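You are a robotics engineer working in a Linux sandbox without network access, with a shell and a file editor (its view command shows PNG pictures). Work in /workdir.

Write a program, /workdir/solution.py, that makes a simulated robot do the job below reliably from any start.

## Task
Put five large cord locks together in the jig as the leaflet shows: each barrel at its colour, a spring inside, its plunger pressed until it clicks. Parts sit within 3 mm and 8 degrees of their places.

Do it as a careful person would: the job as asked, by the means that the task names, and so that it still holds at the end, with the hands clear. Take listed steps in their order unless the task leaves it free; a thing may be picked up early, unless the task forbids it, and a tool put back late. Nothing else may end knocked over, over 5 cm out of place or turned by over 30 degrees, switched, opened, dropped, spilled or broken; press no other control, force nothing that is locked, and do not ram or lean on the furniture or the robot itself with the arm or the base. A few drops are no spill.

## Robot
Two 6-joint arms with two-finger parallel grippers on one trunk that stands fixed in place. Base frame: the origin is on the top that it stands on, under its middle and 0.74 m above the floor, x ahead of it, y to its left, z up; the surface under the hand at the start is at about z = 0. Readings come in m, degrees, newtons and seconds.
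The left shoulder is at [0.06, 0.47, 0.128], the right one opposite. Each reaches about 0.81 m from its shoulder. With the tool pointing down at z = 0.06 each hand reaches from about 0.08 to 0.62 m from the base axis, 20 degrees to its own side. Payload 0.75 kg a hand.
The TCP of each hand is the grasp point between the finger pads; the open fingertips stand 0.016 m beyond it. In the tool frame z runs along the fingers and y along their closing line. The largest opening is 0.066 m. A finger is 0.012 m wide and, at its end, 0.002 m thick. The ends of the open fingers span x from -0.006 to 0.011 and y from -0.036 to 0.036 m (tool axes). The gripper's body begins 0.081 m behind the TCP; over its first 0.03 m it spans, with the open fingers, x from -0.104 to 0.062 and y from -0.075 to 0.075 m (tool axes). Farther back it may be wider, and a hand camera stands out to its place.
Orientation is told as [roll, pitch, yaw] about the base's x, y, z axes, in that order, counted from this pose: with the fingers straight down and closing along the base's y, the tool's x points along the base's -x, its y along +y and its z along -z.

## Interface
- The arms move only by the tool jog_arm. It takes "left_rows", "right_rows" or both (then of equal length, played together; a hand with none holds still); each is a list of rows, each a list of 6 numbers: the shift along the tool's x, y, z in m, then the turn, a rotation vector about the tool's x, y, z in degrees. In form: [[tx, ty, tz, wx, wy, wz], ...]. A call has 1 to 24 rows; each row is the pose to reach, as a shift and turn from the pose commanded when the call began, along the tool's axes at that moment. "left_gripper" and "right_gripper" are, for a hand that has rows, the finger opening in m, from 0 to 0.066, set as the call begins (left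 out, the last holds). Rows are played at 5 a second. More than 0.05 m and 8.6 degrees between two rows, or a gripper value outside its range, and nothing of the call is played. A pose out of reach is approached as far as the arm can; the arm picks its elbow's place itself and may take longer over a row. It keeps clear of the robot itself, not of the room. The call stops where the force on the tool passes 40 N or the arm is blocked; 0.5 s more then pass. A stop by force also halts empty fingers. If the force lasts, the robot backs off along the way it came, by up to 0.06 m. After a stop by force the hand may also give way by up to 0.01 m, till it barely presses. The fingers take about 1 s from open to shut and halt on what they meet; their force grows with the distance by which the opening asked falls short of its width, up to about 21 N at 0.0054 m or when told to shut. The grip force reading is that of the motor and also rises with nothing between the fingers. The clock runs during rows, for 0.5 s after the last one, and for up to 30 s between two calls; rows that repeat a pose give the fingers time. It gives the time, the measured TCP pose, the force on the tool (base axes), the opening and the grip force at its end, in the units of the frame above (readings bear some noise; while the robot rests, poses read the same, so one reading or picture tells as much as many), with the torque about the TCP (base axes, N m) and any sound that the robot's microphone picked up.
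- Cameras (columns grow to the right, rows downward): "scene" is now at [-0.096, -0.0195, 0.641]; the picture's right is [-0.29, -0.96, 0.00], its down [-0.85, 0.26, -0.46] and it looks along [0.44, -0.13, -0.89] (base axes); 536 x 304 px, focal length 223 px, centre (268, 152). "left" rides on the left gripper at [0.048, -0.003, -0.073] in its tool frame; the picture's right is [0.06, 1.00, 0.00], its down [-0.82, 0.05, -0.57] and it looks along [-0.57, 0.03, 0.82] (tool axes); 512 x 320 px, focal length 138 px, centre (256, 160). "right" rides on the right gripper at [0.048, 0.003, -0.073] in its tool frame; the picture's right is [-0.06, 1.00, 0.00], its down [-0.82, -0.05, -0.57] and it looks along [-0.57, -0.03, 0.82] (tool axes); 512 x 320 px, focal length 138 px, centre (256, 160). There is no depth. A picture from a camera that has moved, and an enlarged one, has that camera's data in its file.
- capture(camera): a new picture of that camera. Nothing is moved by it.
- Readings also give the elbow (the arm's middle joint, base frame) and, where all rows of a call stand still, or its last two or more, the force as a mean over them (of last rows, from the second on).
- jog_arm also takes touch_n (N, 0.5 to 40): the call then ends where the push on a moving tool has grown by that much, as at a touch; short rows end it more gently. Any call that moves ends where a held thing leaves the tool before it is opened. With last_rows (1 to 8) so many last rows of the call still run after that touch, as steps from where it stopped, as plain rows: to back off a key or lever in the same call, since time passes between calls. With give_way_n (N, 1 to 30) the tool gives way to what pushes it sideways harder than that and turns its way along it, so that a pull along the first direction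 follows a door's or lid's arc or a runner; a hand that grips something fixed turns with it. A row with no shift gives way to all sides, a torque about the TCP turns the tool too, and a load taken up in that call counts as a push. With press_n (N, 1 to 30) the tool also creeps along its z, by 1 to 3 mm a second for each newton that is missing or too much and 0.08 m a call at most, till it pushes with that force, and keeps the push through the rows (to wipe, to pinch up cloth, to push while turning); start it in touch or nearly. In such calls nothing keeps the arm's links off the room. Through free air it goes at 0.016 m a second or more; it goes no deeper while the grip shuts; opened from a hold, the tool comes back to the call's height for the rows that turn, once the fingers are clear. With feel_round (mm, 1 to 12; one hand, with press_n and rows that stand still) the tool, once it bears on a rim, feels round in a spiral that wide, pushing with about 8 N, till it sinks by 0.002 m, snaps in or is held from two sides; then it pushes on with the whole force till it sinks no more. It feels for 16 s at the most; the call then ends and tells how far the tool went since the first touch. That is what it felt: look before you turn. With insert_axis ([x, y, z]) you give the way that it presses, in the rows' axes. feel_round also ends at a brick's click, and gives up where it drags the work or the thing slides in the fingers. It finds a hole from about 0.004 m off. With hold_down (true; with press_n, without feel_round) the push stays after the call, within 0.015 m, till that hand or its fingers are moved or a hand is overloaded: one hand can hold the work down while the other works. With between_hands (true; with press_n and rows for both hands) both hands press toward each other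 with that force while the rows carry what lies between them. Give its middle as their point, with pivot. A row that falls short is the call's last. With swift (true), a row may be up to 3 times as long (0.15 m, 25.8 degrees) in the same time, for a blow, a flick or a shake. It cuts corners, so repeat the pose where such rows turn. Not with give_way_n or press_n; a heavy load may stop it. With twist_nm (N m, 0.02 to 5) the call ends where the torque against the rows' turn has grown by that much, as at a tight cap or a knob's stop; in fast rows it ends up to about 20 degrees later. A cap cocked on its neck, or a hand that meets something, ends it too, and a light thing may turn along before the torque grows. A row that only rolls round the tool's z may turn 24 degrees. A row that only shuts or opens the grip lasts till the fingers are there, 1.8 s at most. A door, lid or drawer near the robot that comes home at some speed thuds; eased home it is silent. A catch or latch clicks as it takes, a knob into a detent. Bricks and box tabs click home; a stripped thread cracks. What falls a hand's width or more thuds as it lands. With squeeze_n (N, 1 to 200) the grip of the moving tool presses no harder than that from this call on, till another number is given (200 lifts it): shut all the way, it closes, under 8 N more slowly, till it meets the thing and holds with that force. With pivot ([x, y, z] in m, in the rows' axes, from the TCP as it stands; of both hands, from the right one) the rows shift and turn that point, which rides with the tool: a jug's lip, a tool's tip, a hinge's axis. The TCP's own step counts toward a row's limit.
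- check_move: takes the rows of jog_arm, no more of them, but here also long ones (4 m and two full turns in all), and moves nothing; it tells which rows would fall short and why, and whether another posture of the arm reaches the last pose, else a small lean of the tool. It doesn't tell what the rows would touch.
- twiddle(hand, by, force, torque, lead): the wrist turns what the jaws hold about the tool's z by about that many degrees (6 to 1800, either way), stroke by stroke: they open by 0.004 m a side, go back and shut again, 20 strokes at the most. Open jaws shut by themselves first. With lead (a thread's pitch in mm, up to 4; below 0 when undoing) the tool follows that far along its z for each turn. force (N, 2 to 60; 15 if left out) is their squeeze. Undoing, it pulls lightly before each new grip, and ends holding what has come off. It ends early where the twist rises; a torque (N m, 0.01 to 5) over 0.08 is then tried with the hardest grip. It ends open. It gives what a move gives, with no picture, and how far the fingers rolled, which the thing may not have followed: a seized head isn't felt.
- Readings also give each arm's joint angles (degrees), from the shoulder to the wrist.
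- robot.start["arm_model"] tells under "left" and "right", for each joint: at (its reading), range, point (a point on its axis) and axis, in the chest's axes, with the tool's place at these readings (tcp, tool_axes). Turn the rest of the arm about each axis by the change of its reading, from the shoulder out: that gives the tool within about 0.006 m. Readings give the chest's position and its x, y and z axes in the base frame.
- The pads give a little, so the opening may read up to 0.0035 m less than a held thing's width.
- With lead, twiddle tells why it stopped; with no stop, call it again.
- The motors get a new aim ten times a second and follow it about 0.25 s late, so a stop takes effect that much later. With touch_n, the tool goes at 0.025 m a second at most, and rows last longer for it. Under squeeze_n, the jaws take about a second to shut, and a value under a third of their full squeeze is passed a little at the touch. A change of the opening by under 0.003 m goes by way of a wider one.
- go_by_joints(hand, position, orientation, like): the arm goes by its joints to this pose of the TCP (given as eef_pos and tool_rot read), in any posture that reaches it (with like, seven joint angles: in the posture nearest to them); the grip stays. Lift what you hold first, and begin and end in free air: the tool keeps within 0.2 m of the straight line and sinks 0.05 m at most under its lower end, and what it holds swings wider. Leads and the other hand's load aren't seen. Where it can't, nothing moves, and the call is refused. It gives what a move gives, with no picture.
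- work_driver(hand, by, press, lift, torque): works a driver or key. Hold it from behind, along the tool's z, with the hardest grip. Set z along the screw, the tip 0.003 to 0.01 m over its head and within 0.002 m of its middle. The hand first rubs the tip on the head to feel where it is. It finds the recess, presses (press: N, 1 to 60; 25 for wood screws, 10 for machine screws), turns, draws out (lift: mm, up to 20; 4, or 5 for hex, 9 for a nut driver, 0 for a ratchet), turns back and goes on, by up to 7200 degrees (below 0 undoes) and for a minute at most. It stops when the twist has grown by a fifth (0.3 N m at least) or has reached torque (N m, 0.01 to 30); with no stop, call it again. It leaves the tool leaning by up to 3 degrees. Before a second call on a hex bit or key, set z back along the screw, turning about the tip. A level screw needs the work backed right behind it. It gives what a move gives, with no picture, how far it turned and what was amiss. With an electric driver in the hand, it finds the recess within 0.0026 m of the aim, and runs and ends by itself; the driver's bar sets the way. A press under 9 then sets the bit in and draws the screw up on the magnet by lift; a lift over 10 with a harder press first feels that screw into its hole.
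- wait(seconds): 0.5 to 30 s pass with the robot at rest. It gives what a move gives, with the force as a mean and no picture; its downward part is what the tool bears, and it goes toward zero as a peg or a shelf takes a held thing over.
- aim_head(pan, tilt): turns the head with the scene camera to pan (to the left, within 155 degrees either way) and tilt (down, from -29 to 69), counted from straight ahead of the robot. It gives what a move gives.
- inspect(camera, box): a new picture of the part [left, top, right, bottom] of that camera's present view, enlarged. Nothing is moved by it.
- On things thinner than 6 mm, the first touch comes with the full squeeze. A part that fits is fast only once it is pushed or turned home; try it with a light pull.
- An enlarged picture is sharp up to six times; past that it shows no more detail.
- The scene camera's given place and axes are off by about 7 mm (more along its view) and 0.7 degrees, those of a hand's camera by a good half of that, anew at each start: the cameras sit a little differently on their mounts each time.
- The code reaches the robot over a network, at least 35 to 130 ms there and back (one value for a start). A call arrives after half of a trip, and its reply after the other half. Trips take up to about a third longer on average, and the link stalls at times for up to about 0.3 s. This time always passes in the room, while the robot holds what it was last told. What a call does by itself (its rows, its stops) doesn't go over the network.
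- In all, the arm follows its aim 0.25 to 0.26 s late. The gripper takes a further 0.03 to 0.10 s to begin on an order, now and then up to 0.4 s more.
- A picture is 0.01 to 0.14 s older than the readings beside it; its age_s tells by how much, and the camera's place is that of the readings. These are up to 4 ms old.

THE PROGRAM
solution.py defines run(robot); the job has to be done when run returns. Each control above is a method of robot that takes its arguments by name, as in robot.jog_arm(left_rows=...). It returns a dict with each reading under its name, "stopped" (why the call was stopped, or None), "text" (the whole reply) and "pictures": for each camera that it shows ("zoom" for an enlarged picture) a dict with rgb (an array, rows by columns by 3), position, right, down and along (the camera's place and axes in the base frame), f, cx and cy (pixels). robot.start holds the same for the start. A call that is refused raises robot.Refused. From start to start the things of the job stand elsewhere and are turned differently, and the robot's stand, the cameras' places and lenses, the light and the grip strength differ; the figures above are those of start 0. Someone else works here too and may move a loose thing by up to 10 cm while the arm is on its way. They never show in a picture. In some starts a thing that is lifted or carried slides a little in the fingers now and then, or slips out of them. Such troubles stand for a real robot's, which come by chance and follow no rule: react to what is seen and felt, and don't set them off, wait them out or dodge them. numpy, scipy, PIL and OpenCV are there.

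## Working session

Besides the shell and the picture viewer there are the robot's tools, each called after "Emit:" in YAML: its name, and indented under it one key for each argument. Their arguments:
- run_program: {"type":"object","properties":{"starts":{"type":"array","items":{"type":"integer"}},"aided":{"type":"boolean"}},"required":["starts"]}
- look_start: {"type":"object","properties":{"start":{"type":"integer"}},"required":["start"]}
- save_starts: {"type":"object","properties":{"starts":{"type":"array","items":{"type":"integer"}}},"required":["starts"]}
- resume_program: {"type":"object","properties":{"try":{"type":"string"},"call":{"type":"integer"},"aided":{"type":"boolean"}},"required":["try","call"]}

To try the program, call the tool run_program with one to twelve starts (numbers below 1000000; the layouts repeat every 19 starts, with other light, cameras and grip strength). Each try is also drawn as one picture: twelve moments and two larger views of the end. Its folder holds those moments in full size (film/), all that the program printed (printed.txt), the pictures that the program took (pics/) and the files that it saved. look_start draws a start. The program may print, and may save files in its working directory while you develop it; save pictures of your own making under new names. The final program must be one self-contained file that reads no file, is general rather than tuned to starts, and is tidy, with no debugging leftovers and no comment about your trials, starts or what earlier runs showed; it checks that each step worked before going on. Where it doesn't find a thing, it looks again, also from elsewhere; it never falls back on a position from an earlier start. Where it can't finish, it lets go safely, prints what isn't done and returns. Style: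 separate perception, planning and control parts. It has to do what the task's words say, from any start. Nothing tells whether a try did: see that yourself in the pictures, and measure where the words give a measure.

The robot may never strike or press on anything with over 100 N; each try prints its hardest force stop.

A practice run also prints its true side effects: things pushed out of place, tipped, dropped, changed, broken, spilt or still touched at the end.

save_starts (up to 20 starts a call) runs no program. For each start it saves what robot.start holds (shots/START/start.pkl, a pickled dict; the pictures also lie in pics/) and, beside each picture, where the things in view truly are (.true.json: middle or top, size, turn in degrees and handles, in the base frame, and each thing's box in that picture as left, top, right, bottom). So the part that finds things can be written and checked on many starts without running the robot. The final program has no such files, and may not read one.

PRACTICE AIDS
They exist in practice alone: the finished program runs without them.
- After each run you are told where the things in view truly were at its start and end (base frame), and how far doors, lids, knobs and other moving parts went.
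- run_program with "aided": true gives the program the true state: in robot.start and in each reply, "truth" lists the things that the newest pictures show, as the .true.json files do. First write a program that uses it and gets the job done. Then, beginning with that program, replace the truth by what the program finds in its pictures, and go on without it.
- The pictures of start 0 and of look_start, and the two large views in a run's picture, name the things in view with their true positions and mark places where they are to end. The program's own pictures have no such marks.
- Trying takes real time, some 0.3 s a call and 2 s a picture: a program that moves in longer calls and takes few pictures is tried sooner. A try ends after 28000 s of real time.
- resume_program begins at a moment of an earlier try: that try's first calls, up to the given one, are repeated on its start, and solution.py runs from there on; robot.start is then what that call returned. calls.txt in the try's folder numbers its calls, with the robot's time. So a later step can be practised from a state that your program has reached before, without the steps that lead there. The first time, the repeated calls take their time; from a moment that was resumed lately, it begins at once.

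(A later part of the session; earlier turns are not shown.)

```bash
cd /workdir && cat src/50_control.py src/60_plan.py
```

```text
# ----------------------------------------------------------------------------------
# Control: an arm with soft joints
# ----------------------------------------------------------------------------------

DOWN = pose(rotation=np.diag([-1.0, 1.0, -1.0]))
WIDEST = 0.066


class Arm:
    """Moves a hand to true poses, allowing for the arm's flaws, its sag and its friction."""

    RETREAT = np.array([0.8, -2.4, -1.5, 1.2, 1.4, 1.2]) * DEG

    def __init__(self, robot, side):
        self.robot, self.side = robot, side
        self.chain = Chain(robot.start, side)
        self.rig = Rig(self.chain)
        self.note(robot.start)
        self.command, self.lead, self.adrift = self.read, np.zeros(6), True
        self.lens = robot.start["pictures"][side]
        self.mount = inverse(self.read) @ camera_pose(self.lens)
        self.load = self.held = None

    def note(self, reply):
        angles = Rotation.from_euler("xyz", reply[self.side + "_tool_rot"], degrees=True)
        self.read = pose(reply[self.side + "_eef_pos"], angles.as_matrix()) @ DOWN
        self.joints = np.array(reply[self.side + "_joint angles"])[self.chain.used] * DEG
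        self.width = reply[self.side + "_grip_width"]
        self.force = np.array(reply[self.side + "_wrist_force"])
        self.reply = reply

    @property
    def tool(self):
        return self.rig.correction(self.joints) @ self.read

    def joints_for(self, target):
        """The joint readings at which the tool truly has this pose."""
        joints = self.chain.solve(target)
        if joints is None:
            raise Trouble(f"the {self.side} arm can't reach that far")
        return joints - self.rig.offsets(joints)

    def aimed(self):
        """The joint angles of the present command."""
        joints = self.chain.solve(self.command, self.joints)
        return self.joints if joints is None else joints

    def play(self, way, opening=None, **options):
        """Command these joint angles in turn."""
        path = [self.command]
        for T in map(self.chain.forward, way):
            begin = path[-1]
            step = difference(begin, T)
            count = int(max(norm(step[:3]) / 0.045, norm(step[3:]) / (8 * DEG))) + 1
            path += [between(begin, T, (i + 1) / count) for i in range(count)]
        if opening is not None:
            options[self.side + "_gripper"] = opening
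        for first in range(1, len(path), 24):
            piece = path[first:first + 24]
            rows = [difference(self.command, T) / (1, 1, 1, DEG, DEG, DEG) for T in piece]
            options[self.side + "_rows"] = np.round(rows, 6).tolist()
            self.note(self.robot.jog_arm(**options))
            self.command = piece[-1]
            if self.reply["stopped"] or "out of reach" in self.reply["text"]:
                self.command, self.adrift = self.read, True
                raise Trouble(f"the {self.side} arm was stopped: {self.reply['stopped'] or 'out of reach'}")

    def line(self, begin, goal, step=0.04):
        """Joint angles along a straight line, with the wrist turning the way that it can."""
        a, b = (self.chain.forward(joints)[:3, 3] for joints in (begin, goal))
        count = int(max(norm(b - a) / step, abs(goal - begin).max() / (7.5 * DEG))) + 1
        way = []
        for share in np.arange(1, count) / count:
            joints = begin + share * (goal - begin)
            T = pose(a + share * (b - a), self.chain.forward(joints)[:3, :3])
            straight = self.chain.solve(T, joints)
            way.append(joints if straight is None or abs(straight - joints).max() > 1 else straight)
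        return way + [goal]

    def move(self, *targets, **options):
        way = [self.aimed()]
        for target in targets:
            way += self.line(way[-1], self.joints_for(target) + self.lead)
        self.play(way[1:] + way[-1:], **options)

    def land(self, target, run=0.0, **options):
        """Come down so far onto a pose, each joint turning its usual way, so that friction repeats."""
        high, goal = (self.joints_for(T) + self.lead for T in (raised(target, run), target))
        J, back = self.chain.jacobian(goal)[1], self.RETREAT.copy()
        back[3] *= -np.sign(J[:3, 0] @ J[:3, 3])
        way = self.line(self.aimed(), high + back) + [high + back / 2, high]
        self.play(way + self.line(high, goal, 8 * MM) + [goal], **options)

    def learn(self, target, gain):
        tool = self.tool
        gap = np.r_[target[:3, 3] - tool[:3, 3], turn_vector(target[:3, :3] @ tool[:3, :3].T)]
        J = self.chain.jacobian(self.joints + self.rig.offsets(self.joints))[1]
        self.lead = np.clip(self.lead + gain * np.linalg.solve(J, gap), -6 * DEG, 6 * DEG)

    def miss(self, target, points):
        """How far sideways these points of the tool are from their places at this pose."""
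        gaps = carry(self.tool, points) - carry(target, points)
        return max(norm(gaps[:, :2]).max(), abs(gaps[:, 2]).max() / 3)

    def settle(self, target, points, within, run=0.0, tries=8):
        """Land until these points of the tool are that near their places; false if they never are."""
        for attempt in range(tries):
            self.land(target, run)
            miss = self.miss(target, points)
            if miss < within:
                return True
            self.learn(target, 1.0 if miss > 2.5 * MM and attempt < 2 else 0.6)
        return False

    def steady(self):
        """Keep the lead that the command now has for the slow moves that follow."""
        self.lead = self.aimed() - self.joints

    def glide(self, target, step=4 * MM, **options):
        """Go slowly on to a near pose; gives the height by which the tool stays above it."""
        goal = self.joints_for(target) + self.lead
        self.play(self.line(self.aimed(), goal, step) + [goal], **options)
        return self.tool[2, 3] - target[2, 3]

    def lift(self, target):
        """Go straight up to a pose, with the lead that lifting takes."""
        self.lead = self.RETREAT * (0, 0.7, 0.7, 0, 0.7, 0)
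        self.glide(target, 12 * MM)
        self.lead = np.zeros(6)
        if self.adrift:
            self.anchor()

    def grip(self, opening, **options):
        self.play([self.aimed()] * 6, opening, **options)

    def anchor(self):
        """Make the robot's command and the one kept here the same again."""
        angles = Rotation.from_matrix((self.command @ DOWN)[:3, :3]).as_euler("xyz", degrees=True)
        self.note(self.robot.go_by_joints(
            hand=self.side, position=self.command[:3, 3].tolist(), orientation=angles.tolist(),
            like=list(self.reply[self.side + "_joint angles"])))
        self.adrift = False


# ----------------------------------------------------------------------------------
# Planning: which hand takes a part, and how
# ----------------------------------------------------------------------------------

class Handling(NamedTuple):
    """In millimetres: how deep the fingers take a part, and heights of its foot in the jig."""
    depth: float
    clear: float
    mouth: float
    release: float
    within: float


RIM = BASE_TOP + BARREL_TOP
HANDLING = {
    PLATE: Handling(depth=11, clear=PIN_TOP, mouth=PIN_TOP, release=BASE_TOP, within=1.4),
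    BARREL: Handling(depth=12, clear=RIM, mouth=BASE_TOP + PLATE_TOP, release=BASE_TOP, within=0.9),
    SPRING: Handling(depth=6, clear=RIM, mouth=RIM, release=RIM - 8, within=0.7),
    PLUNGER: Handling(depth=8, clear=RIM + 18, mouth=RIM, release=RIM - 13, within=0.9),
}
PAD = np.array([3.0, 0, 12.0]) * MM
TIPS = np.array([(x, y, 16) for x in (-2, 8) for y in (-12, 12)]) * MM
CRUISE = 0.09
# Sections of a finger (z, its thickness, its two edges in x) and points on the gripper's body.
FINGER = ((16, 2.4, -2, 8), (10, 5, -4, 9), (4, 7.5, -6, 10), (-6, 12, -10, 12.5), (-18, 17, -14, 15),
          (-32, 23, -20, 18), (-45, 40, -24, 22))
BODY = np.array([(x, side * y, z) for x, y in ((-30, 75), (30, 75), (75, 25), (-104, 30))
                 for side in (-1, 1) for z in (-75, -110)]) * MM


class Plan(NamedTuple):
    cost: float
    arm: Arm
    start: np.ndarray
    grip: np.ndarray
    spot: np.ndarray = None


def opening_for(shape):
    return shape.size[1] + 13 * MM


def finger_points(opening):
    points = [(x, y, z) for z, thick, back, front in FINGER
              for x in (back, (back + front) / 2, front) for y in (0, thick)]
    points = np.array(points) * MM + (0, opening / 2, 0)
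    return np.concatenate([points, points * (1, -1, 1)])


def grips_for(shape):
    """Poses of the tool in a part's frame: across its narrow way, leaning about the closing line."""
    height = shape.size[2] - HANDLING[shape].depth * MM + TIPS[0, 2] - PAD[2]
    return [flat(0, 0, height, yaw) @ DOWN @ pose(rotation=turn((0, lean * DEG, 0))) @ pose(-PAD)
            for yaw in (0, np.pi) for lean in (0, -10, 10, -20, 20, -30, 30)]


def stances(thing):
    """The poses that look the same as the one that a part has."""
    return turned(thing.pose, range(0, 360, {PLATE: 360, SPRING: 30}.get(thing.shape, 180)))


def aloft(tool, held=None, shape=None):
    """The pose above this one at which the hand and its load clear everything."""
    points = TIPS if held is None else np.concatenate([TIPS, carry(held, shape.corners)])
    return raised(tool, max(CRUISE - carry(tool, points)[:, 2].min(), 0))


def gap_to(points, things):
    """How near the points come to the boxes round these things' lumps."""
    gap = np.inf
    for thing in things:
        if norm(points - thing.pose[:3, 3]).min() < norm(thing.shape.corners).max() + 0.06:
            local = carry(inverse(thing.pose), points)
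            for lump in thing.shape.lumps:
                beyond = np.maximum(lump.min(0) - local, local - lump.max(0))
                gap = min(gap, norm(np.maximum(beyond, 0)).min())
    return gap


def shortfall(value, enough, unit_step):
    return (max(enough - value, 0) / unit_step) ** 2


class Planner:
    """Weighs the ways to bring a part to its place."""

    RELAY = 4.0

    def __init__(self, arms, bench):
        self.arms, self.bench = arms, bench

    def posture_cost(self, arm, tool):
        if norm(tool[:2, 3] - arm.chain.shoulder[:2]) > 0.72:
            return np.inf
        joints = arm.chain.solve(tool)
        if joints is None:
            return np.inf
        room = np.minimum(joints - arm.chain.limits[:, 0], arm.chain.limits[:, 1] - joints) / DEG
        if room.min() < 12:
            return np.inf
        body = carry(tool, BODY)
        rows = np.interp(body[:, 1], Survey.GRID[:, 0, 1], self.bench.backdrop)
        leaflet = (rows + body[:, 2] * np.tan(20 * DEG) - body[:, 0]).min()
        return (shortfall(room[2], 50, 20) + shortfall(joints[4] / DEG, 30, 10)
                + shortfall(leaflet, 0.02, 0.008) + shortfall(norm(body[:, :2]).min(), 0.075, 0.015))

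    def cost(self, arm, thing, place, grip):
        """How awkward it is to hold a part at a place with this grip."""
        tool = place @ grip
        cost = self.posture_cost(arm, aloft(tool, inverse(grip), thing.shape)) / 2
        if cost == np.inf:
            return cost
        others = [other for other in self.bench.standing() if other is not thing]
        gap = gap_to(carry(tool, finger_points(opening_for(thing.shape))), others)
        lean = tilt_of(tool @ DOWN) / (30 * DEG)
        return cost + self.posture_cost(arm, tool) / 2 + shortfall(gap, 0.006, 0.002) + lean ** 2

    def seat_of(self, thing):
        height = HANDLING[thing.shape].release * MM
        return levelled(self.bench.jig.pose) @ pose((*thing.seat[:2], height))

    def free_spots(self, thing):
        """Clear places on the table that both hands reach well."""
        others = [other for other in self.bench.standing() if other is not thing]
        room, scored = norm(thing.shape.size[:2]) / 2 + 0.035, []
        for x, y in itertools.product(np.arange(0.12, 0.4, 0.02), np.arange(-0.2, 0.21, 0.02)):
            reach = max(norm(arm.chain.shoulder[:2] - (x, y)) for arm in self.arms)
            gaps = gap_to(np.array([(x, y, 0.01)]), others), norm(self.bench.clutter - (x, y)).min()
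            cost = shortfall(gaps[0], room, 0.006) + min(shortfall(gaps[1], room, 0.01), 9)
            cost += shortfall(0.48, reach, 0.04) + shortfall(np.hypot(x, y), 0.17, 0.03)
            scored.append((cost, x, y))
        return sorted(scored)[:3]

    def plan(self, thing):
        """The easiest way: straight into the jig, or first to a spot for another grip."""
        ways = [(arm, grip) for arm in self.arms for grip in grips_for(thing.shape)]
        takes = [min((Plan(self.cost(arm, thing, start, grip), arm, start, grip)
                      for start in stances(thing)), key=cost_of) for arm, grip in ways]
        puts = [Plan(self.cost(arm, thing, self.seat_of(thing), grip), arm, None, grip)
                for arm, grip in ways]
        plans = [take._replace(cost=take.cost + put.cost) for take, put in zip(takes, puts)]
        if min(map(cost_of, plans)) > self.RELAY:
            plans += self.relays(thing, sorted(takes, key=cost_of)[:3], sorted(puts, key=cost_of)[:3])
        best = min(plans, key=cost_of)
        if best.cost == np.inf:
            raise Trouble(f"no hand can bring the {thing} to its place")
        return best

    def relays(self, thing, takes, puts):
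        plans = []
        for cost, x, y in self.free_spots(thing):
            for spot in turned(flat(x, y), range(0, 360, 30)):
                onward = min(put.cost + self.cost(put.arm, thing, spot, put.grip) for put in puts)
                for take in takes:
                    total = cost + onward + take.cost + self.cost(take.arm, thing, spot, take.grip)
                    plans.append(take._replace(cost=total + self.RELAY, spot=spot))
        return plans

    def resting_place(self, arm):
        """Where a hand can best stand the part that it holds."""
        spots = [(cost + self.cost(arm, arm.load, spot, inverse(arm.held)), spot)
                 for cost, x, y in self.free_spots(arm.load) for spot in turned(flat(x, y), range(0, 360, 30))]
        return min(spots, key=lambda item: item[0])[1]

    def viewpoint(self, arm, point, yaw, lean, roll):
        """A pose from which a hand's camera sees a point, slanting as much as the reach asks."""
        outward = point[:2] - arm.chain.shoulder[:2]
        heading = turn((0, 0, np.arctan2(outward[1], outward[0])))
        for slant in np.arange(0, 61, 10) * DEG:
            R = heading @ turn((0, -slant, 0)) @ turn((0, 0, yaw * DEG)) @ DOWN[:3, :3]
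            R = R @ turn((0, lean * DEG, 0)) @ turn((roll * DEG, 0, 0))
            tool = pose(point - R @ (0.02, 0, 0.1 / max(-R[2, 2], 0.45)), R)
            if self.posture_cost(arm, tool) < 1:
                return tool
        return None


def cost_of(plan):
    return plan.cost
```

```bash
cd /workdir && cat src/70_job.py dev/x_first.py dev/rec.py dev/show.py dev/tr.py dev/lib.py dev/build.sh; ls runs; ls runs/017*
```

```text
# ----------------------------------------------------------------------------------
# Planning: the steps of the job and their checks
# ----------------------------------------------------------------------------------

VIEWS = ((0, 0, 0), (-50, -15, 0), (50, 0, 15), (-100, -20, -10), (100, 12, 0), (0, -25, -15))


class Job:
    def __init__(self, robot):
        self.robot = robot
        self.arms = [Arm(robot, side) for side in ("left", "right")]
        self.bench = Bench(robot, self.arms)
        self.planner = Planner(self.arms, self.bench)
        self.out = list(self.arms)

    # Getting about

    def above(self, arm, tool):
        return aloft(tool, arm.held, arm.load.shape) if arm.load else aloft(tool)

    def rise(self, arm):
        arm.lift(self.above(arm, arm.tool))

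    def travel(self, arm, target, **options):
        """Bring a hand over a pose, with the other hand out of the way."""
        for other in self.out:
            if other is not arm:
                self.park(other)
        self.out = [arm]
        arm.lead[:] = 0
        arm.land(self.above(arm, target), **options)

    def park(self, arm):
        x, y = arm.chain.shoulder[:2]
        arm.lead[:] = 0
        arm.move(flat(x + 0.15, y, 0.25) @ DOWN)
        arm.anchor()

    def survey(self, pan=0, tilt=60):
        for arm in self.out:
            self.park(arm)
        self.out = []
        self.bench.survey(pan, tilt)

    def calibrate(self, arm):
        """Look at the plate and the base from several sides."""
        bench, seen = self.bench, 0
        for index, angles in enumerate(VIEWS):
            thing = (bench.plate, bench.jig)[index in (2, 4)]
            tool = self.planner.viewpoint(arm, thing.pose[:3, 3] + (0, 0, 0.015), *angles)
            if tool is None:
                continue
            self.travel(arm, tool)
            if seen == 0:
                bench.see_fingers(arm)
            bench.see_block(arm, thing, *((0.03, 5), (0.025, 3), (0.015, 2))[min(seen, 2)])
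            bench.refresh()
            seen += 1

    # Handling a part

    def see(self, arm, thing, reach):
        if thing.shape is PLATE:
            self.bench.see_block(arm, thing, reach, 1)
        else:
            self.bench.see_part(arm, thing, reach)

    def pick(self, arm, thing, grip):
        depth, width = HANDLING[thing.shape].depth * MM, thing.shape.size[1]
        self.travel(arm, thing.pose @ grip, opening=opening_for(thing.shape))
        self.see(arm, thing, 18 * MM)
        for _ in range(3):
            target = raised(thing.pose @ grip, depth + 6 * MM)
            arm.settle(target, TIPS, 1.0 * MM, tries=5)
            self.see(arm, thing, 4 * MM)
            if arm.miss(raised(thing.pose @ grip, depth + 6 * MM), TIPS) < 1.5 * MM:
                break
        else:
            raise Trouble(f"the hand doesn't come to rest over the {thing}")
        target = thing.pose @ grip
        arm.steady()
        if arm.glide(target) > 0.7 * MM:
            arm.steady()
            arm.glide(target)
        arm.held = inverse(arm.tool) @ thing.pose
        arm.grip(0.0)
        if not width - 4.5 * MM < arm.width < width + 2 * MM:
            raise Trouble(f"the fingers missed the {thing}")
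        arm.load, thing.pose = thing, None
        thing.renew()
        self.rise(arm)
        self.bench.see_load(arm)

    def let_go(self, arm):
        thing, arm.load = arm.load, None
        place = arm.tool @ arm.held
        arm.grip(opening_for(thing.shape))
        self.rise(arm)
        return place

    def set_down(self, arm, spot):
        thing = arm.load
        self.travel(arm, spot @ inverse(arm.held))
        self.bench.see_load(arm)
        arm.settle(raised(spot, 8 * MM) @ inverse(arm.held), TIPS, 2 * MM, tries=3)
        arm.steady()
        arm.glide(raised(spot, -3 * MM) @ inverse(arm.held))
        thing.pose = levelled(self.let_go(arm))

    def insert(self, arm):
        thing, bench = arm.load, self.bench
        way = HANDLING[thing.shape]
        foot = oblong(*thing.shape.size[:2] * 0.45, 0)
        focus = np.concatenate([oblong(0.04, 0.03, z, *thing.seat[:2]) for z in (0.018, 0.05)])

        def target(height, aside=0.0):
            place = pose((thing.seat[0], thing.seat[1] + aside, height * MM))
            return bench.jig.pose @ place @ inverse(arm.held)

        if thing.shape is PLATE:
            self.travel(arm, min((target(way.mouth, aside) for aside in (-0.05, 0.05)),
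                                 key=lambda T: self.planner.posture_cost(arm, self.above(arm, T))))
            bench.see_load(arm)
            bench.confirm_jig(arm)
            self.travel(arm, target(way.mouth))
            arm.settle(target(way.mouth + 4), carry(arm.held, foot), way.within * MM)
            bench.see_load(arm)
        else:
            bench.jig.renew()
            self.travel(arm, target(way.mouth))
            bench.see_load(arm)
            bench.see_block(arm, bench.jig, 12 * MM, 0.7, focus)
            for _ in range(4):
                run = (way.clear - way.mouth) * MM
                arm.settle(target(way.mouth + 4), carry(arm.held, foot), 0.7 * way.within * MM, run)
                bench.see_load(arm)
                bench.see_block(arm, bench.jig, 4 * MM, 0.7, focus)
                if arm.miss(target(way.mouth + 4), carry(arm.held, foot)) < way.within * MM:
                    break
        arm.steady()
        if arm.glide(target(way.mouth - 6)) > 4 * MM:
            raise Trouble(f"the {thing} doesn't enter its place")
        if thing.shape is SPRING:
            arm.glide(target(way.release))
        else:
            arm.glide(target(way.release - 3))
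        if thing.shape is PLUNGER:
            self.press(arm, target)
        self.let_go(arm)
        bench.record_fitted(thing)

    def view_pins(self, arm, grip):
        """Measure the base from where the hand will hold the plate, which then hides it."""
        tool = aloft(self.planner.seat_of(self.bench.plate) @ grip)
        poses = [tool @ pose((shift, 0, 0)) for shift in (0.045, 0.02, 0)]
        self.travel(arm, next(T for T in poses if T is poses[-1] or self.planner.posture_cost(arm, T) < 3),
                    opening=WIDEST)
        self.bench.jig.renew()
        self.bench.see_block(arm, self.bench.jig, 12 * MM, 0.7)

    def fit_part(self, thing):
        for _ in range(3):
            if thing.pose is None:
                raise Trouble(f"the {thing} isn't in sight")
            self.bench.refresh()
            plan = self.planner.plan(thing)
            thing.pose = plan.start
            if thing.shape is PLATE and plan.spot is None:
                self.view_pins(plan.arm, plan.grip)
            self.pick(plan.arm, thing, plan.grip)
            if plan.spot is None:
                return self.insert(plan.arm)
            self.set_down(plan.arm, plan.spot)

    def unload(self, arm):
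        """Stand what a hand still holds on a free spot, and lift the hand clear."""
        self.rise(arm)
        if arm.load and arm.width > arm.load.shape.size[1] / 2:
            self.set_down(arm, self.planner.resting_place(arm))
        arm.load = None

    def accomplish(self, thing):
        for attempt in range(5):
            try:
                return self.fit_part(thing)
            except Trouble as trouble:
                print(f"Again: {trouble}.")
            for arm in self.out:
                self.unload(arm)
            self.survey()
        raise Trouble(f"the {thing} won't go in")


def press(self, arm, target):
    z0 = arm.tool[2, 3]
    for i in range(14):
        T = arm.command; q = arm.chain.solve(raised(T, -4 * MM), arm.joints)
        arm.play([q, q, q])
        d = (arm.tool[:3, 3] - target(HANDLING[PLUNGER].release)[:3, 3]) / MM
        txt = arm.reply['text']
        note('press', d, arm.force, round(arm.width * 1000, 1), [arm.reply[k] for k in arm.reply if 'sound' in k])
        if 'click' in txt.lower():
            print([l for l in txt.split('\n') if 'click' in l], [k for k in arm.reply if 'left' not in k and 'right' not in k]); break
Job.press = press
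def run(robot):
    robot = record(robot)
    try:
        job = Job(robot); job.survey()
        for arm in job.arms:
            job.calibrate(arm); note(arm.rig.flaws / np.r_[spread(1, 1), [DEG] * 10])
        print([str(t) for t in job.bench.parts if t.pose is None])
        for t in job.bench.parts:
            if t.colour in (None, 'red', 'yellow'):
                job.accomplish(t)
        job.survey()
    except Exception:
        print(traceback.format_exc()[-300:])
    robot.save()
# ---- development recorder
import pickle, time, traceback
np.set_printoptions(precision=1, suppress=True, linewidth=200)
class Recorder:
    def __init__(s, robot):
        s.robot, s.start, s.Refused, s.calls = robot, robot.start, robot.Refused, []
    def __getattr__(s, name):
        def call(**k):
            try: r = getattr(s.robot, name)(**k)
            except s.robot.Refused as e:
                s.calls.append((name, k, ('refused', str(e)))); raise
            q = dict(r); q['pictures'] = {c: {**p, 'rgb': cv2.imencode('.png', np.ascontiguousarray(p['rgb']))[1]} for c, p in r.get('pictures', {}).items()}
            s.calls.append((name, dict(k), q)); return r
        return call
    def save(s):
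        pickle.dump((s.start, s.calls), open('log.pkl', 'wb'))
FITS = []
def _overlay(v, shape, T):
    im = ((v.rgb[:, :, ::-1] / 255.) ** 0.8 * 255).astype(np.uint8).copy()
    _, px, _ = v.outline(shape, T)
    for u, k in zip(px, v.shows(px)):
        if abs(u).max() < 1e4: cv2.circle(im, tuple(np.round(u * 8).astype(int)), 4, (0, 255, 0) if k else (0, 0, 255), -1, cv2.LINE_AA, 3)
    return im
_search = search
def search(view, shape, starts, reach, slack, *a, **k):
    f = _search(view, shape, starts, reach, slack, *a, **k)
    if view.joints is not None:
        d = difference(starts[0 if len(starts) == 3 else len(starts) // 2], f.pose) / spread(1, 1)
        FITS.append(dict(call=len(REC.calls), name=shape.name, q=f.quality, d=d, pose=f.pose, jpg=cv2.imencode('.jpg', _overlay(view, shape, f.pose))[1]))
    return f
def _save(s):
    pickle.dump((s.start, s.calls, FITS, NOTES), open('log.pkl', 'wb'))
Recorder.save = _save
NOTES = []
def note(*a): NOTES.append((len(REC.calls), ' '.join(str(x) for x in a)))
_land = Arm.land
def land(self, target, run=0.0, **o):
    _land(self, target, run, **o); d = difference(target, self.tool)
    note('land', self.side[0], (self.tool[:3, 3] - target[:3, 3]) / MM, d[3:] / DEG, 'q', np.round(self.joints / DEG))
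Arm.land = land
_glide = Arm.glide
def glide(self, target, *a, **o):
    r = _glide(self, target, *a, **o); d = difference(target, self.tool)
    note('glide', self.side[0], (self.tool[:3, 3] - target[:3, 3]) / MM, d[3:] / DEG, 'F', self.force, 'w', round(self.width / MM, 1)); return r
Arm.glide = glide
_plan = Planner.plan
def plan(self, thing):
    p = _plan(self, thing)
    note('PLAN', thing, p.arm.side, 'cost', round(p.cost, 1), 'lean', round(tilt_of(p.grip @ DOWN) / DEG), 'at', p.start[:2, 3] / MM, '' if p.spot is None else ('spot', p.spot[:2, 3] / MM)); return p
Planner.plan = plan
def record(robot):
    global REC
    REC = Recorder(robot); return REC
# usage: show.py run [from to]   prints the log;  show.py run from to pics -> montage of the fits
import sys,pickle,glob,cv2,numpy as np
sys.path.insert(0,'/workdir/dev'); from mont import mont
np.set_printoptions(precision=1,suppress=True,linewidth=200)
d=sorted(glob.glob(f'/workdir/runs/*{sys.argv[1]}'))[-1]
start,calls,fits,notes=pickle.load(open(d+'/log.pkl','rb'))
a,b=(int(sys.argv[2]),int(sys.argv[3])) if len(sys.argv)>3 else (0,9999)
if len(sys.argv)>4:
    F=[f for f in fits if a<=f['call']<=b and (sys.argv[4]=='pics' or f['name'] in sys.argv[4])]
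    s=0.75 if len(F)>9 else 1
    cv2.imwrite('/workdir/dev/m.png',mont([cv2.resize(cv2.imdecode(f['jpg'],1),None,fx=s,fy=s,interpolation=cv2.INTER_AREA) for f in F],4 if s<1 else 3,[f"{f['call']} {f['name']} {f['q']:.2f}" for f in F]))
else:
    L=[(c,1,t) for c,t in notes]+[(f['call'],0,f"  fit {f['name']} {f['q']:.2f} {f['d']}") for f in fits]
    for c,_,t in sorted(L,key=lambda l:l[:2]):
        if a<=c<=b: print(c,' '.join(t.split()).replace('[ ','[').replace(' ]',']'))
import sys,pickle,glob
d=sorted(glob.glob(f'/workdir/runs/*{sys.argv[1]}'))[-1]
s,c,f,n=pickle.load(open(d+'/log.pkl','rb')); last={}
for i,(name,k,r) in enumerate(c,1):
    if not int(sys.argv[2])<=i<=int(sys.argv[3]) or not isinstance(r,dict): continue
    snd=[l for l in r['text'].split('\n') if 'sound' in l.lower() or 'hear' in l.lower() or 'click' in l]
    if snd: print(i,snd)
    if not r['pictures']: continue
    for t in r.get('truth',[]):
        if any(w in t['name'] for w in sys.argv[4].split(',')):
            key=(t['name'],tuple(t['centre']),t['tilt'])
            if key not in last and (len(sys.argv)<6 or t['centre'][2]>float(sys.argv[5])): last[key]=1; print(i,t['name'],t['centre'],'yaw',t['yaw'],'tilt',t['tilt'],t['foot_top_z'])
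import glob,pickle,sys,time
for f in sorted(glob.glob('/workdir/src/[0-7]*.py')): exec(open(f).read())
sys.path.insert(0,'/workdir/dev'); from mont import mont
np.set_printoptions(precision=2,suppress=True,linewidth=200)
class Fixed:
    def __init__(s,T): s.T=T
    def place(s,*a): return s.T
def mkview(l,rig=None):
    R=l['read']; pic=dict(rgb=l['rgb'],f=l['f'],cx=l['c'][0]+.5,cy=l['c'][1]+.5,position=R[:3,3],right=R[:3,0],down=R[:3,1],along=R[:3,2])
    return View(pic,rig or Fixed(l['place']),l.get('joints'))
def draw(v,shape,T,s=1,img=None,col=(0,255,0),gamma=0.7):
    im=cv2.resize(((v.rgb[:,:,::-1]/255.)**gamma*255).astype(np.uint8),None,fx=s,fy=s,interpolation=cv2.INTER_CUBIC) if img is None else img
    _,px,_=v.outline(shape,T); sh=v.shows(px)
    for u,k in zip((px+0.5)*s-0.5,sh):
        if abs(u).max()<1e4: cv2.circle(im,tuple(np.round(u*8).astype(int)),5,col if k else (0,0,255),-1,cv2.LINE_AA,3)
    return im
def bundle(views,Ts,make,th,free,scales=(3,2,1.5,1,1,1),faint=5,slack=spread(10,1.0),guess=None,per=None):
    th=dict(th); T0=list(guess or Ts); Ts=list(Ts); W=np.diag(slack**-2.)
    for sc in scales:
      for rep in range(3):
        A=np.eye(len(free))*1; b=np.zeros(len(free)); keep=[]; rs=[]
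        def shapes(i):
            mk=(lambda t:make(t,per[i])) if per else make
            S=mk(th); Ds=[]
            for k in free:
                for e in (0.003,-0.003):
                    S2=mk({**th,k:th[k]+e})
                    if len(S2.points)==len(S.points): break
                Ds.append((S2.points-S.points)/e)
            return S,Ds
        if not per: S,Ds=shapes(0)
        for i,(v,T) in enumerate(zip(views,Ts)):
            if per: S,Ds=shapes(i)
            seen=S.seen(carry(inverse(T),v.place[:3,3])); P,uv,n=v.outline(S,T); ok=v.shows(uv); P,uv,n=P[ok],uv[ok],n[ok]
            J=v.motion(T,P,n); D=np.array([(J[:,:3]*d[seen][ok]).sum(1) for d in Ds]).T
            pos,st=v.steps(uv,n,int(3*sc+1)); st=st**2/(st**2+faint**2)
            w=st*np.exp(-0.5*(pos/sc)**2); tot=w.sum(1); mu=(w*pos).sum(1)/(tot+1e-9); wt=tot/(tot+0.2)/sc**2
            H=np.linalg.inv(J.T@(J*wt[:,None])+W); g=J.T@(wt*mu)-W@difference(T0[i],T); B=J.T@(D*wt[:,None])
            A+=D.T@(D*wt[:,None])-B.T@H@B; b+=D.T@(wt*mu)-B.T@H@g; keep.append((H,g,B)); rs.append(mu[tot>0.3])
        d=np.linalg.solve(A,b)
        for k,x in zip(free,d): th[k]+=x
        Ts=[T@nudge(H@(g-B@d)) for T,(H,g,B) in zip(Ts,keep)]
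      print(sc,round(np.concatenate(rs).std(),3),{k:round(float(th[k]),2) for k in free})
    print('sd',np.sqrt(np.diag(np.linalg.inv(A))))
    return Ts,th
def load12(tag,dirs=('runs/012_start1','runs/012_start8')):
    out=[]
    for d in dirs:
        L,st,fl,TR=pickle.load(open('/workdir/'+d+'/log.pkl','rb')); rigs={}
        for s in fl: rigs[s]=Rig(Chain(st,s)); rigs[s].flaws=fl[s]
        out+=[(mkview(l,rigs[l['side']]),l,d) for l in L if any(t in l['tag'] for t in tag.split(','))]
    return out
def crop(im,v,T,s,size=260,z=0.016):
    c=((v.pixels(carry(T,(0,0,z)))+.5)*s).astype(int); im=cv2.copyMakeBorder(im,size,size,size,size,0); c=np.clip(c,0,np.array(im.shape[1::-1])-2*size)
    return im[c[1]+size//2:c[1]+size//2+size,c[0]+size//2:c[0]+size//2+size]
def load13(s):
    whole,tiles,tr=pickle.load(open(f'/workdir/runs/013_start{s}/log.pkl','rb'))
    img=np.zeros((304*4,536*4,3),np.uint8)
    for b,p in tiles: img[b[1]*4:b[3]*4,b[0]*4:b[2]*4]=p['rgb']
    b,p=tiles[0]; pic=dict(p,rgb=img[160:160+912],cx=p['cx']+b[0]*4,cy=p['cy'])
    st=pickle.load(open(f'/workdir/shots/{s%19}/start.pkl','rb'))
    import json
    TR=list(tr)
    for f in glob.glob(f'/workdir/shots/{s%19}/pics/*.true.json'):
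        for t in json.load(open(f))['things']:
            if not any(u['centre']==t['centre'] for u in TR): TR.append(t)
    return View(pic,Rig()),TR
S13=(19,20,22,23,26,28,29,31,33,37)
#!/bin/bash
# usage: build.sh [extra files...]  -> solution.py
cd /workdir; cat src/[0-7]*.py "$@" > solution.py; python3 -c "import ast;ast.parse(open('solution.py').read())"
002_start1
003_start1
004_start1
005_start1
006_start1
007_start1
007_start5
008_start1
008_start5
009_start1
009_start5
010_start1
010_start5
011_start1
011_start5
012_start1
012_start8
013_start19
013_start20
013_start22
013_start23
013_start26
013_start28
013_start29
013_start31
013_start33
013_start37
014_start1
015_start1
016_start1
016_start8
017_start1
017_start8
runs/017_start1:
calls.txt
film
film.png
log.pkl
pics
printed.txt
solution.py

runs/017_start8:
calls.txt
film
film.png
log.pkl
pics
printed.txt
solution.py
```

```bash
cd /workdir && python3 dev/show.py start1 90 400 | cut -c1-150 | head -150; python3 dev/show.py start1 0 400 spring
```

```text
90 fit barrel 0.78 [-0.2 -0. 0.3 -0.1 0.1 0.]
91 fit jig 0.79 [0.7 -0.1 0.4 0.1 -0.5 1.2]
92 glide l [0. 0.3 0.7] [-0.1 0.2 -0.1] F [1.5 -1.2 2.2] w 18.9
93 glide l [0.3 -0.2 3.8] [-0.1 0.1 -0.1] F [0.3 -0.8 11.1] w 18.9
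95 glide l [-2. 3.5 -0.8] [0.6 0.9 -0.1] F [-0.4 -1.4 -3.9] w 33.0
95 PLAN yellow barrel left cost 0.0 lean 0 at [199.1 135.2]
96 land l [-0.4 0.3 -1.7] [-0.2 0.2 -0.2] q [69. 5. 108. -2. 64. 13.]
97 fit barrel 0.85 [0.2 -0.5 0.3 -0.2 0.5 0.6]
98 land l [-0.8 1. -1.7] [-0.3 0.1 0.2] q [69. 10. 112. -2. 55. 13.]
99 land l [-0.6 1. -0.9] [0.1 0.2 0.1] q [68. 10. 112. -1. 55. 12.]
100 land l [-0.5 0.4 -2.4] [-0. 0.4 -0.] q [68. 10. 112. -1. 55. 13.]
101 fit barrel 0.81 [0.4 0.1 0.2 0. -0.1 0.2]
102 glide l [0.8 -2.6 3.4] [0.1 -0.3 -0.] F [0.3 -2.3 4.] w 33.0
103 glide l [0.1 0.6 -1.1] [0. -0.1 -0.1] F [0.8 -2.4 2.6] w 33.0
105 glide l [-0.8 1.9 2.3] [-0.2 0.6 -0.3] F [0.1 0.3 -4.5] w 18.9
106 fit barrel 0.74 [1.2 -0.6 0.7 0. -0.5 0.1]
107 land l [-1.5 1.5 -4.6] [0.1 0.5 -0.] q [59. 32. 63. -2. 82. -30.]
108 fit barrel 0.79 [0.7 -0.6 -0.5 -0. 0.1 0.1]
109 fit jig 0.74 [-0.8 -0.7 -1.2 -0.5 1.1 -0.2]
110 land l [-0.4 1.2 -2.8] [0.2 0.2 0.] q [59. 36. 68. -2. 75. -30.]
111 land l [-0.9 -0.1 -1.6] [0.2 0.3 -0.2] q [59. 36. 67. -2. 75. -30.]
112 land l [0.3 -0.1 -0.] [0.1 0.1 -0.1] q [59. 36. 67. -2. 75. -30.]
113 fit barrel 0.77 [-0. 0.4 0.6 0. 0. 0.1]
114 fit jig 0.71 [0.7 -0.1 1.1 -0.2 -0.5 1.1]
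115 glide l [-0.2 0.4 -2.] [0.2 0.3 0.3] F [1.4 -3.2 2.7] w 18.9
116 glide l [0.1 0.3 3.] [0. 0.1 0.3] F [2.4 -4.2 12.8] w 18.9
118 glide l [-1.3 2.2 -1.9] [0.6 0.8 -0.] F [0.4 -0.1 -5.3] w 33.0
118 PLAN spring for the red lock left cost 3.3 lean 0 at [337.8 175.3]
120 land l [-0.7 0.5 -1.9] [-0.3 -0.3 0.1] q [48. 12. 98. -2. 66. 119.]
121 fit spring 0.77 [1.8 -0.3 -3.7 0.1 -0.6 -0.]
122 land l [-1. -0. -1.2] [-0.1 -0.3 0.2] q [48. 18. 105. -2. 54. 119.]
123 land l [-0.5 -0.5 -0.5] [-0.1 -0. -0.2] q [48. 18. 104. -2. 54. 120.]
124 fit spring 0.73 [1.5 0.6 -0.4 -0. -0.6 0.1]
125 land l [-0. 0.5 -0.3] [0.1 -0.1 -0.2] q [48. 18. 105. -3. 54. 120.]
126 fit spring 0.73 [-0.3 -0.1 -0. 0.1 -0.3 0.1]
127 glide l [-0.1 0.5 -0.5] [-0.2 -0. -0.] F [0.5 -0.4 2.5] w 24.8
129 glide l [-1.8 2. 1.2] [-0.7 -0.3 0.1] F [0. -0.6 -5.1] w 10.5
130 fit spring 0.84 [1.2 1.2 -2. -0.4 3.6 0.]
132 land l [-1. 0.4 -2.5] [-0.1 0.4 0.3] q [56. 23. 80. -0. 71. -33.]
133 fit spring 0.86 [0.6 -2.4 -2.1 0.3 3. -0.]
134 fit jig 0.71 [-1.3 0. -1.2 -0.1 1. 0.5]
135 land l [-0. 1.2 -2.4] [0.2 0.3 0.3] q [55. 24. 85. 2. 63. -35.]
136 land l [-0.9 1.3 -1.8] [-0. 0.2 -0.2] q [55. 24. 85. 2. 63. -34.]
137 land l [-0.4 -1.5 -1.7] [0. 0.3 0.1] q [55. 24. 84. 2. 63. -35.]
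138 land l [-0.5 -0.6 0.3] [0. 0.1 0.1] q [55. 24. 85. 2. 63. -35.]
139 land l [-0.7 -0.4 0.7] [0. 0.2 -0.] q [55. 24. 85. 2. 63. -35.]
140 land l [0.7 0.1 0.1] [-0.2 -0.2 0.] q [55. 24. 85. 2. 63. -35.]
141 land l [0.2 0.6 0.2] [0.1 0. -0.] q [55. 24. 85. 2. 63. -35.]
142 land l [1.1 0.3 -1.1] [0. 0.2 -0.1] q [55. 24. 85. 2. 63. -35.]
143 fit spring 0.80 [1. 0.5 -2. -0.2 4.8 -0.]
144 fit jig 0.70 [0.1 0.2 0.1 0.1 0. 1.2]
145 land l [-0.4 0.6 0.9] [0.1 -0.1 -0.] q [54. 21. 90. 5. 57. -38.]
146 land l [0.3 0.3 -0.7] [-0. 0. 0.] q [54. 21. 90. 5. 57. -38.]
147 fit spring 0.72 [0.5 -0.1 -2.3 -0.2 7.6 0.]
148 fit jig 0.72 [-0.2 0.1 0.4 0.1 -0.2 1.2]
149 land l [-0.4 -1. -0.1] [-0.1 -0. 0.2] q [51. 17. 97. 12. 48. -44.]
150 land l [-0.8 0.5 -0.3] [0. -0.1 -0.1] q [51. 17. 98. 12. 48. -44.]
151 land l [-0.2 0.8 -0.7] [0.1 0.1 -0.1] q [51. 17. 97. 12. 49. -44.]
152 land l [0.2 -0.6 0.5] [-0.1 -0. -0.1] q [51. 17. 97. 12. 48. -44.]
153 land l [1.3 -0.3 0.3] [0.1 -0. -0.1] q [51. 17. 97. 12. 49. -45.]
154 land l [0.2 0.2 -0.2] [-0.1 0.1 0.] q [51. 17. 97. 12. 48. -44.]
155 fit spring 0.79 [0. 0.2 0. -0. -0.4 -0.]
156 fit jig 0.70 [-0.4 0.4 0.3 -0.1 0.1 1.2]
157 glide l [-0.6 0.7 0.4] [0.2 0.1 -0.] F [-0.7 0. 3.] w 10.5
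158 glide l [0.4 0.1 0.8] [0.1 -0. 0.1] F [1.4 -1.1 3.6] w 10.5
160 glide l [-1.8 1.4 -0.2] [0.4 0.4 0.1] F [0.1 -0.1 -4.9] w 24.7
160 PLAN spring for the yellow lock left cost 3.5 lean 10 at [415.3 14.3]
162 land l [-1.3 1.5 -4.2] [-0.1 -0.6 -0.] q [51. 41. 52. 3. 75. 153.]
163 fit spring 0.84 [-1.4 -0.3 -3.6 -0.4 0.1 0.5]
164 land l [-0.9 1. -5.1] [-0. -0.6 0.1] q [51. 44. 61. 4. 64. 152.]
165 land l [-0.4 1.1 -5.8] [-0.2 -0.3 -0.] q [51. 44. 61. 4. 63. 152.]
166 land l [-0.7 0.6 0.4] [-0.1 -0.4 0.] q [51. 44. 60. 4. 64. 152.]
167 land l [-1.1 0.8 0.1] [-0.1 -0.1 -0.2] q [51. 44. 61. 4. 64. 152.]
168 land l [1.2 -0.6 2.7] [0.2 0.4 0.2] q [51. 44. 60. 4. 64. 152.]
169 fit spring 0.03 [1.9 -0.6 -0.3 0.1 0. 0.]
170 glide l [-1.5 2.5 -4.9] [-0.5 -1.1 0.2] F [-0.5 -0.5 -4.2] w 24.7
186 PLAN spring for the yellow lock left cost 3.3 lean 0 at [398.8 112.9]
187 land l [-0.8 0.8 -4.4] [-0.6 0.2 0.2] q [47. 29. 72. -2. 76. 56.]
188 fit spring 0.84 [0.9 -0.3 -3.4 -0.1 -0.6 -0.1]
189 land l [-0.6 -0.7 -2.4] [-0.5 0.2 0.1] q [48. 34. 78. -2. 65. 56.]
190 fit spring 0.77 [0.9 0.2 -0.4 0.3 -0.5 0.1]
191 land l [-0.7 -0.5 -3.1] [-0.5 0.1 -0.1] q [48. 34. 78. -3. 64. 57.]
192 land l [0.5 0.5 -1.1] [-0.3 0. 0.1] q [48. 34. 79. -3. 64. 56.]
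193 fit spring 0.79 [-0.3 -0. 0.4 0.1 -0.3 0.1]
194 glide l [0.3 1.1 -0.5] [0.1 0.2 -0.4] F [1.1 -1.3 2.8] w 24.7
196 glide l [-2.1 2.4 -2.5] [-1. 0.8 -0.] F [0.4 -0.2 -5.] w 10.5
197 fit spring 0.45 [3.5 2.3 -5.2 -0.8 3.2 -0.]
199 land l [-0.7 1.1 -3.8] [0.3 0.4 -0.] q [58. 29. 70. -1. 75. -30.]
200 fit spring 0.76 [0.7 -2.7 -1. -0.1 -5.1 0.]
201 fit jig 0.71 [0.2 -1. 0. -0.3 0.2 -0.2]
202 land l [-1.6 0.3 -4.3] [0.1 0.4 -0.1] q [59. 35. 67. -4. 77. -29.]
203 land l [-1.1 1.5 -0.6] [0. 0.3 -0.1] q [59. 34. 67. -4. 77. -29.]
204 land l [-0.6 0. -3.2] [0.2 0.1 -0.1] q [59. 35. 66. -3. 77. -29.]
205 land l [0.5 0.1 -0.3] [0. 0.1 -0.1] q [59. 35. 66. -3. 78. -29.]
206 land l [0.9 -0.2 0.9] [0. -0. 0.3] q [59. 35. 66. -3. 78. -29.]
207 land l [-0.9 -1.5 -0.5] [-0. -0.1 -0.1] q [59. 35. 66. -3. 77. -29.]
208 land l [0.3 -0.4 0.6] [-0. 0. -0.1] q [59. 35. 66. -3. 78. -29.]
209 land l [1.7 1.6 1.3] [-0.2 -0.2 -0.1] q [59. 34. 67. -3. 77. -29.]
210 fit spring 0.72 [2. -0.2 -2.1 -1.2 -4.7 -0.1]
211 fit jig 0.70 [-0.4 -0. 0.8 -0.1 0.1 1.3]
212 land l [0.9 0.4 -0.6] [0.2 0.2 0.1] q [60. 38. 61. -7. 84. -28.]
213 land l [-1.5 0.7 -1.1] [0.3 0.2 0.] q [61. 37. 61. -6. 84. -27.]
214 land l [-1.4 -2.1 0.3] [-0.3 -0.1 0.2] q [61. 38. 61. -7. 83. -27.]
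215 land l [0.5 0.3 1.] [0.1 -0. 0.2] q [60. 38. 61. -7. 84. -27.]
216 land l [0.6 -0.8 -1.1] [-0.2 0.1 -0.2] q [61. 38. 61. -7. 83. -27.]
217 land l [0.2 -0.4 -1.2] [0.1 -0.1 -0.2] q [61. 38. 61. -7. 83. -27.]
218 land l [0.5 1.4 0.] [-0.1 0.1 0.2] q [60. 37. 62. -7. 83. -27.]
219 land l [-0.5 0.9 1.4] [-0. -0.1 0.1] q [61. 37. 62. -7. 83. -27.]
220 fit spring 0.66 [-1.5 -0.5 1.4 0.5 1.6 0.1]
221 fit jig 0.71 [0.2 0. 0.2 -0.1 -0.1 1.1]
222 land l [0.1 0. -0.8] [0.3 -0. -0.1] q [60. 37. 62. -5. 82. -28.]
223 fit spring 0.80 [0.4 0.5 3. -0.1 -6. -0.]
224 fit jig 0.70 [-0. 0.1 -0.3 0.3 -0.1 1.1]
225 land l [-0.2 1.2 -0.1] [0. -0.2 -0.2] q [61. 41. 56. -8. 88. -27.]
226 land l [-0.3 0.5 -1.5] [0.4 0.5 -0.] q [61. 42. 55. -8. 90. -27.]
227 land l [-0.2 -2. -0.] [-0.2 -0.1 0.3] q [62. 42. 55. -9. 89. -27.]
228 land l [0.5 -0.2 -0.2] [0.2 0.1 -0.1] q [61. 42. 55. -8. 89. -27.]
229 fit spring 0.66 [0.1 -0.1 -4.9 -0.3 -5.5 -0.1]
230 fit jig 0.65 [0.4 0. -0.1 0.1 -0.3 1.1]
231 glide l [-0.4 2.6 -1.3] [0.5 0.1 0.3] F [-6.2 14.5 -2.4] w 10.5
232 glide l [-0.1 2.8 -1.3] [0.4 0.3 0.2] F [-5.8 10.9 -1.] w 10.5
234 glide l [-1.3 2.4 -1.8] [0.5 0.9 0.1] F [-1.4 2.1 -4.3] w 24.5
234 PLAN red plunger right cost 1.0 lean 20 at [413.9 -226.8]
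237 land r [-2.4 0.3 -2.6] [-0.1 0.4 0.] q [35. 6. 109. -1. 45. 8.]
238 fit plunger 0.82 [4.5 -2.1 -0.3 -0.1 -0. 0.3]
239 land r [-1.4 0.2 -2.7] [0.1 0.5 -0.3] q [35. 11. 114. -2. 34. 9.]
240 land r [-0.4 0.8 0.1] [-0.1 0.4 -0.1] q [35. 11. 114. -1. 35. 9.]
241 fit plunger 0.77 [-0. 0.1 -0. -0. 0.1 0.5]
242 glide r [-0.9 -0.2 -0.5] [-0.2 -0.2 0.2] F [0.8 1.2 2.3] w 33.0
244 glide r [-1. -2. 3.] [0.2 0.6 0.2] F [-0.1 0.4 -4.1] w 18.5
245 fit plunger 0.87 [0.1 -0.3 0.3 -0.3 -0.1 -0.]
246 land r [-1.9 -2.2 -8.4] [-0.4 1.1 0.2] q [60. 44. 45. 11. 73. -30.]
247 fit plunger 0.79 [0.4 0.6 0.1 0.1 0. -0.2]
248 fit jig 0.74 [-0.1 0.6 2.1 0.1 -1.1 0.]
249 land r [-2. -0.5 -5.3] [-0.5 0.8 0.] q [60. 46. 47. 11. 70. -31.]
250 land r [0.1 -0.2 -0.7] [0. -0.1 -0.2] q [60. 45. 48. 11. 69. -31.]
251 fit plunger 0.83 [0.2 0. -0.2 -0. -0.1 0.1]
252 fit jig 0.69 [0.4 -0.2 0. 0.2 -0.2 1.3]
253 glide r [1.6 -1.2 -0.7] [0.1 0.2 0.5] F [1.6 3. 2.5] w 18.4
254 glide r [0.8 -0. 2.2] [0.1 -0.1 0.5] F [1.1 0.6 7.] w 18.4
255 press [0.8 0.3 -0.8] [2.6 3. 11.] 18.4 []
256 press [0.7 0.3 -1.] [1.9 2.5 13.7] 18.4 []
257 press [1. 1. -1.1] [0.5 -0.9 15.4] 18.4 []
258 press [1. 1.2 -1.1] [0.2 -2.5 19.1] 18.4 []
259 press [1.2 2.5 -1.2] [0.7 -1.7 20.3] 18.7 []
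260 press [1.3 3.8 -1.2] [-1.1 -0.6 21.9] 18.7 []
261 press [1.3 5.8 -1.5] [-1.1 -0.5 24.1] 18.7 []
262 press [1.4 6.4 -1.6] [-0.6 -0.7 25.9] 18.9 []
263 press [1.5 8. -2.8] [0.1 0.6 27.8] 18.9 []
264 press [1.4 8.8 -3.6] [1.2 0.3 30.2] 18.9 []
```

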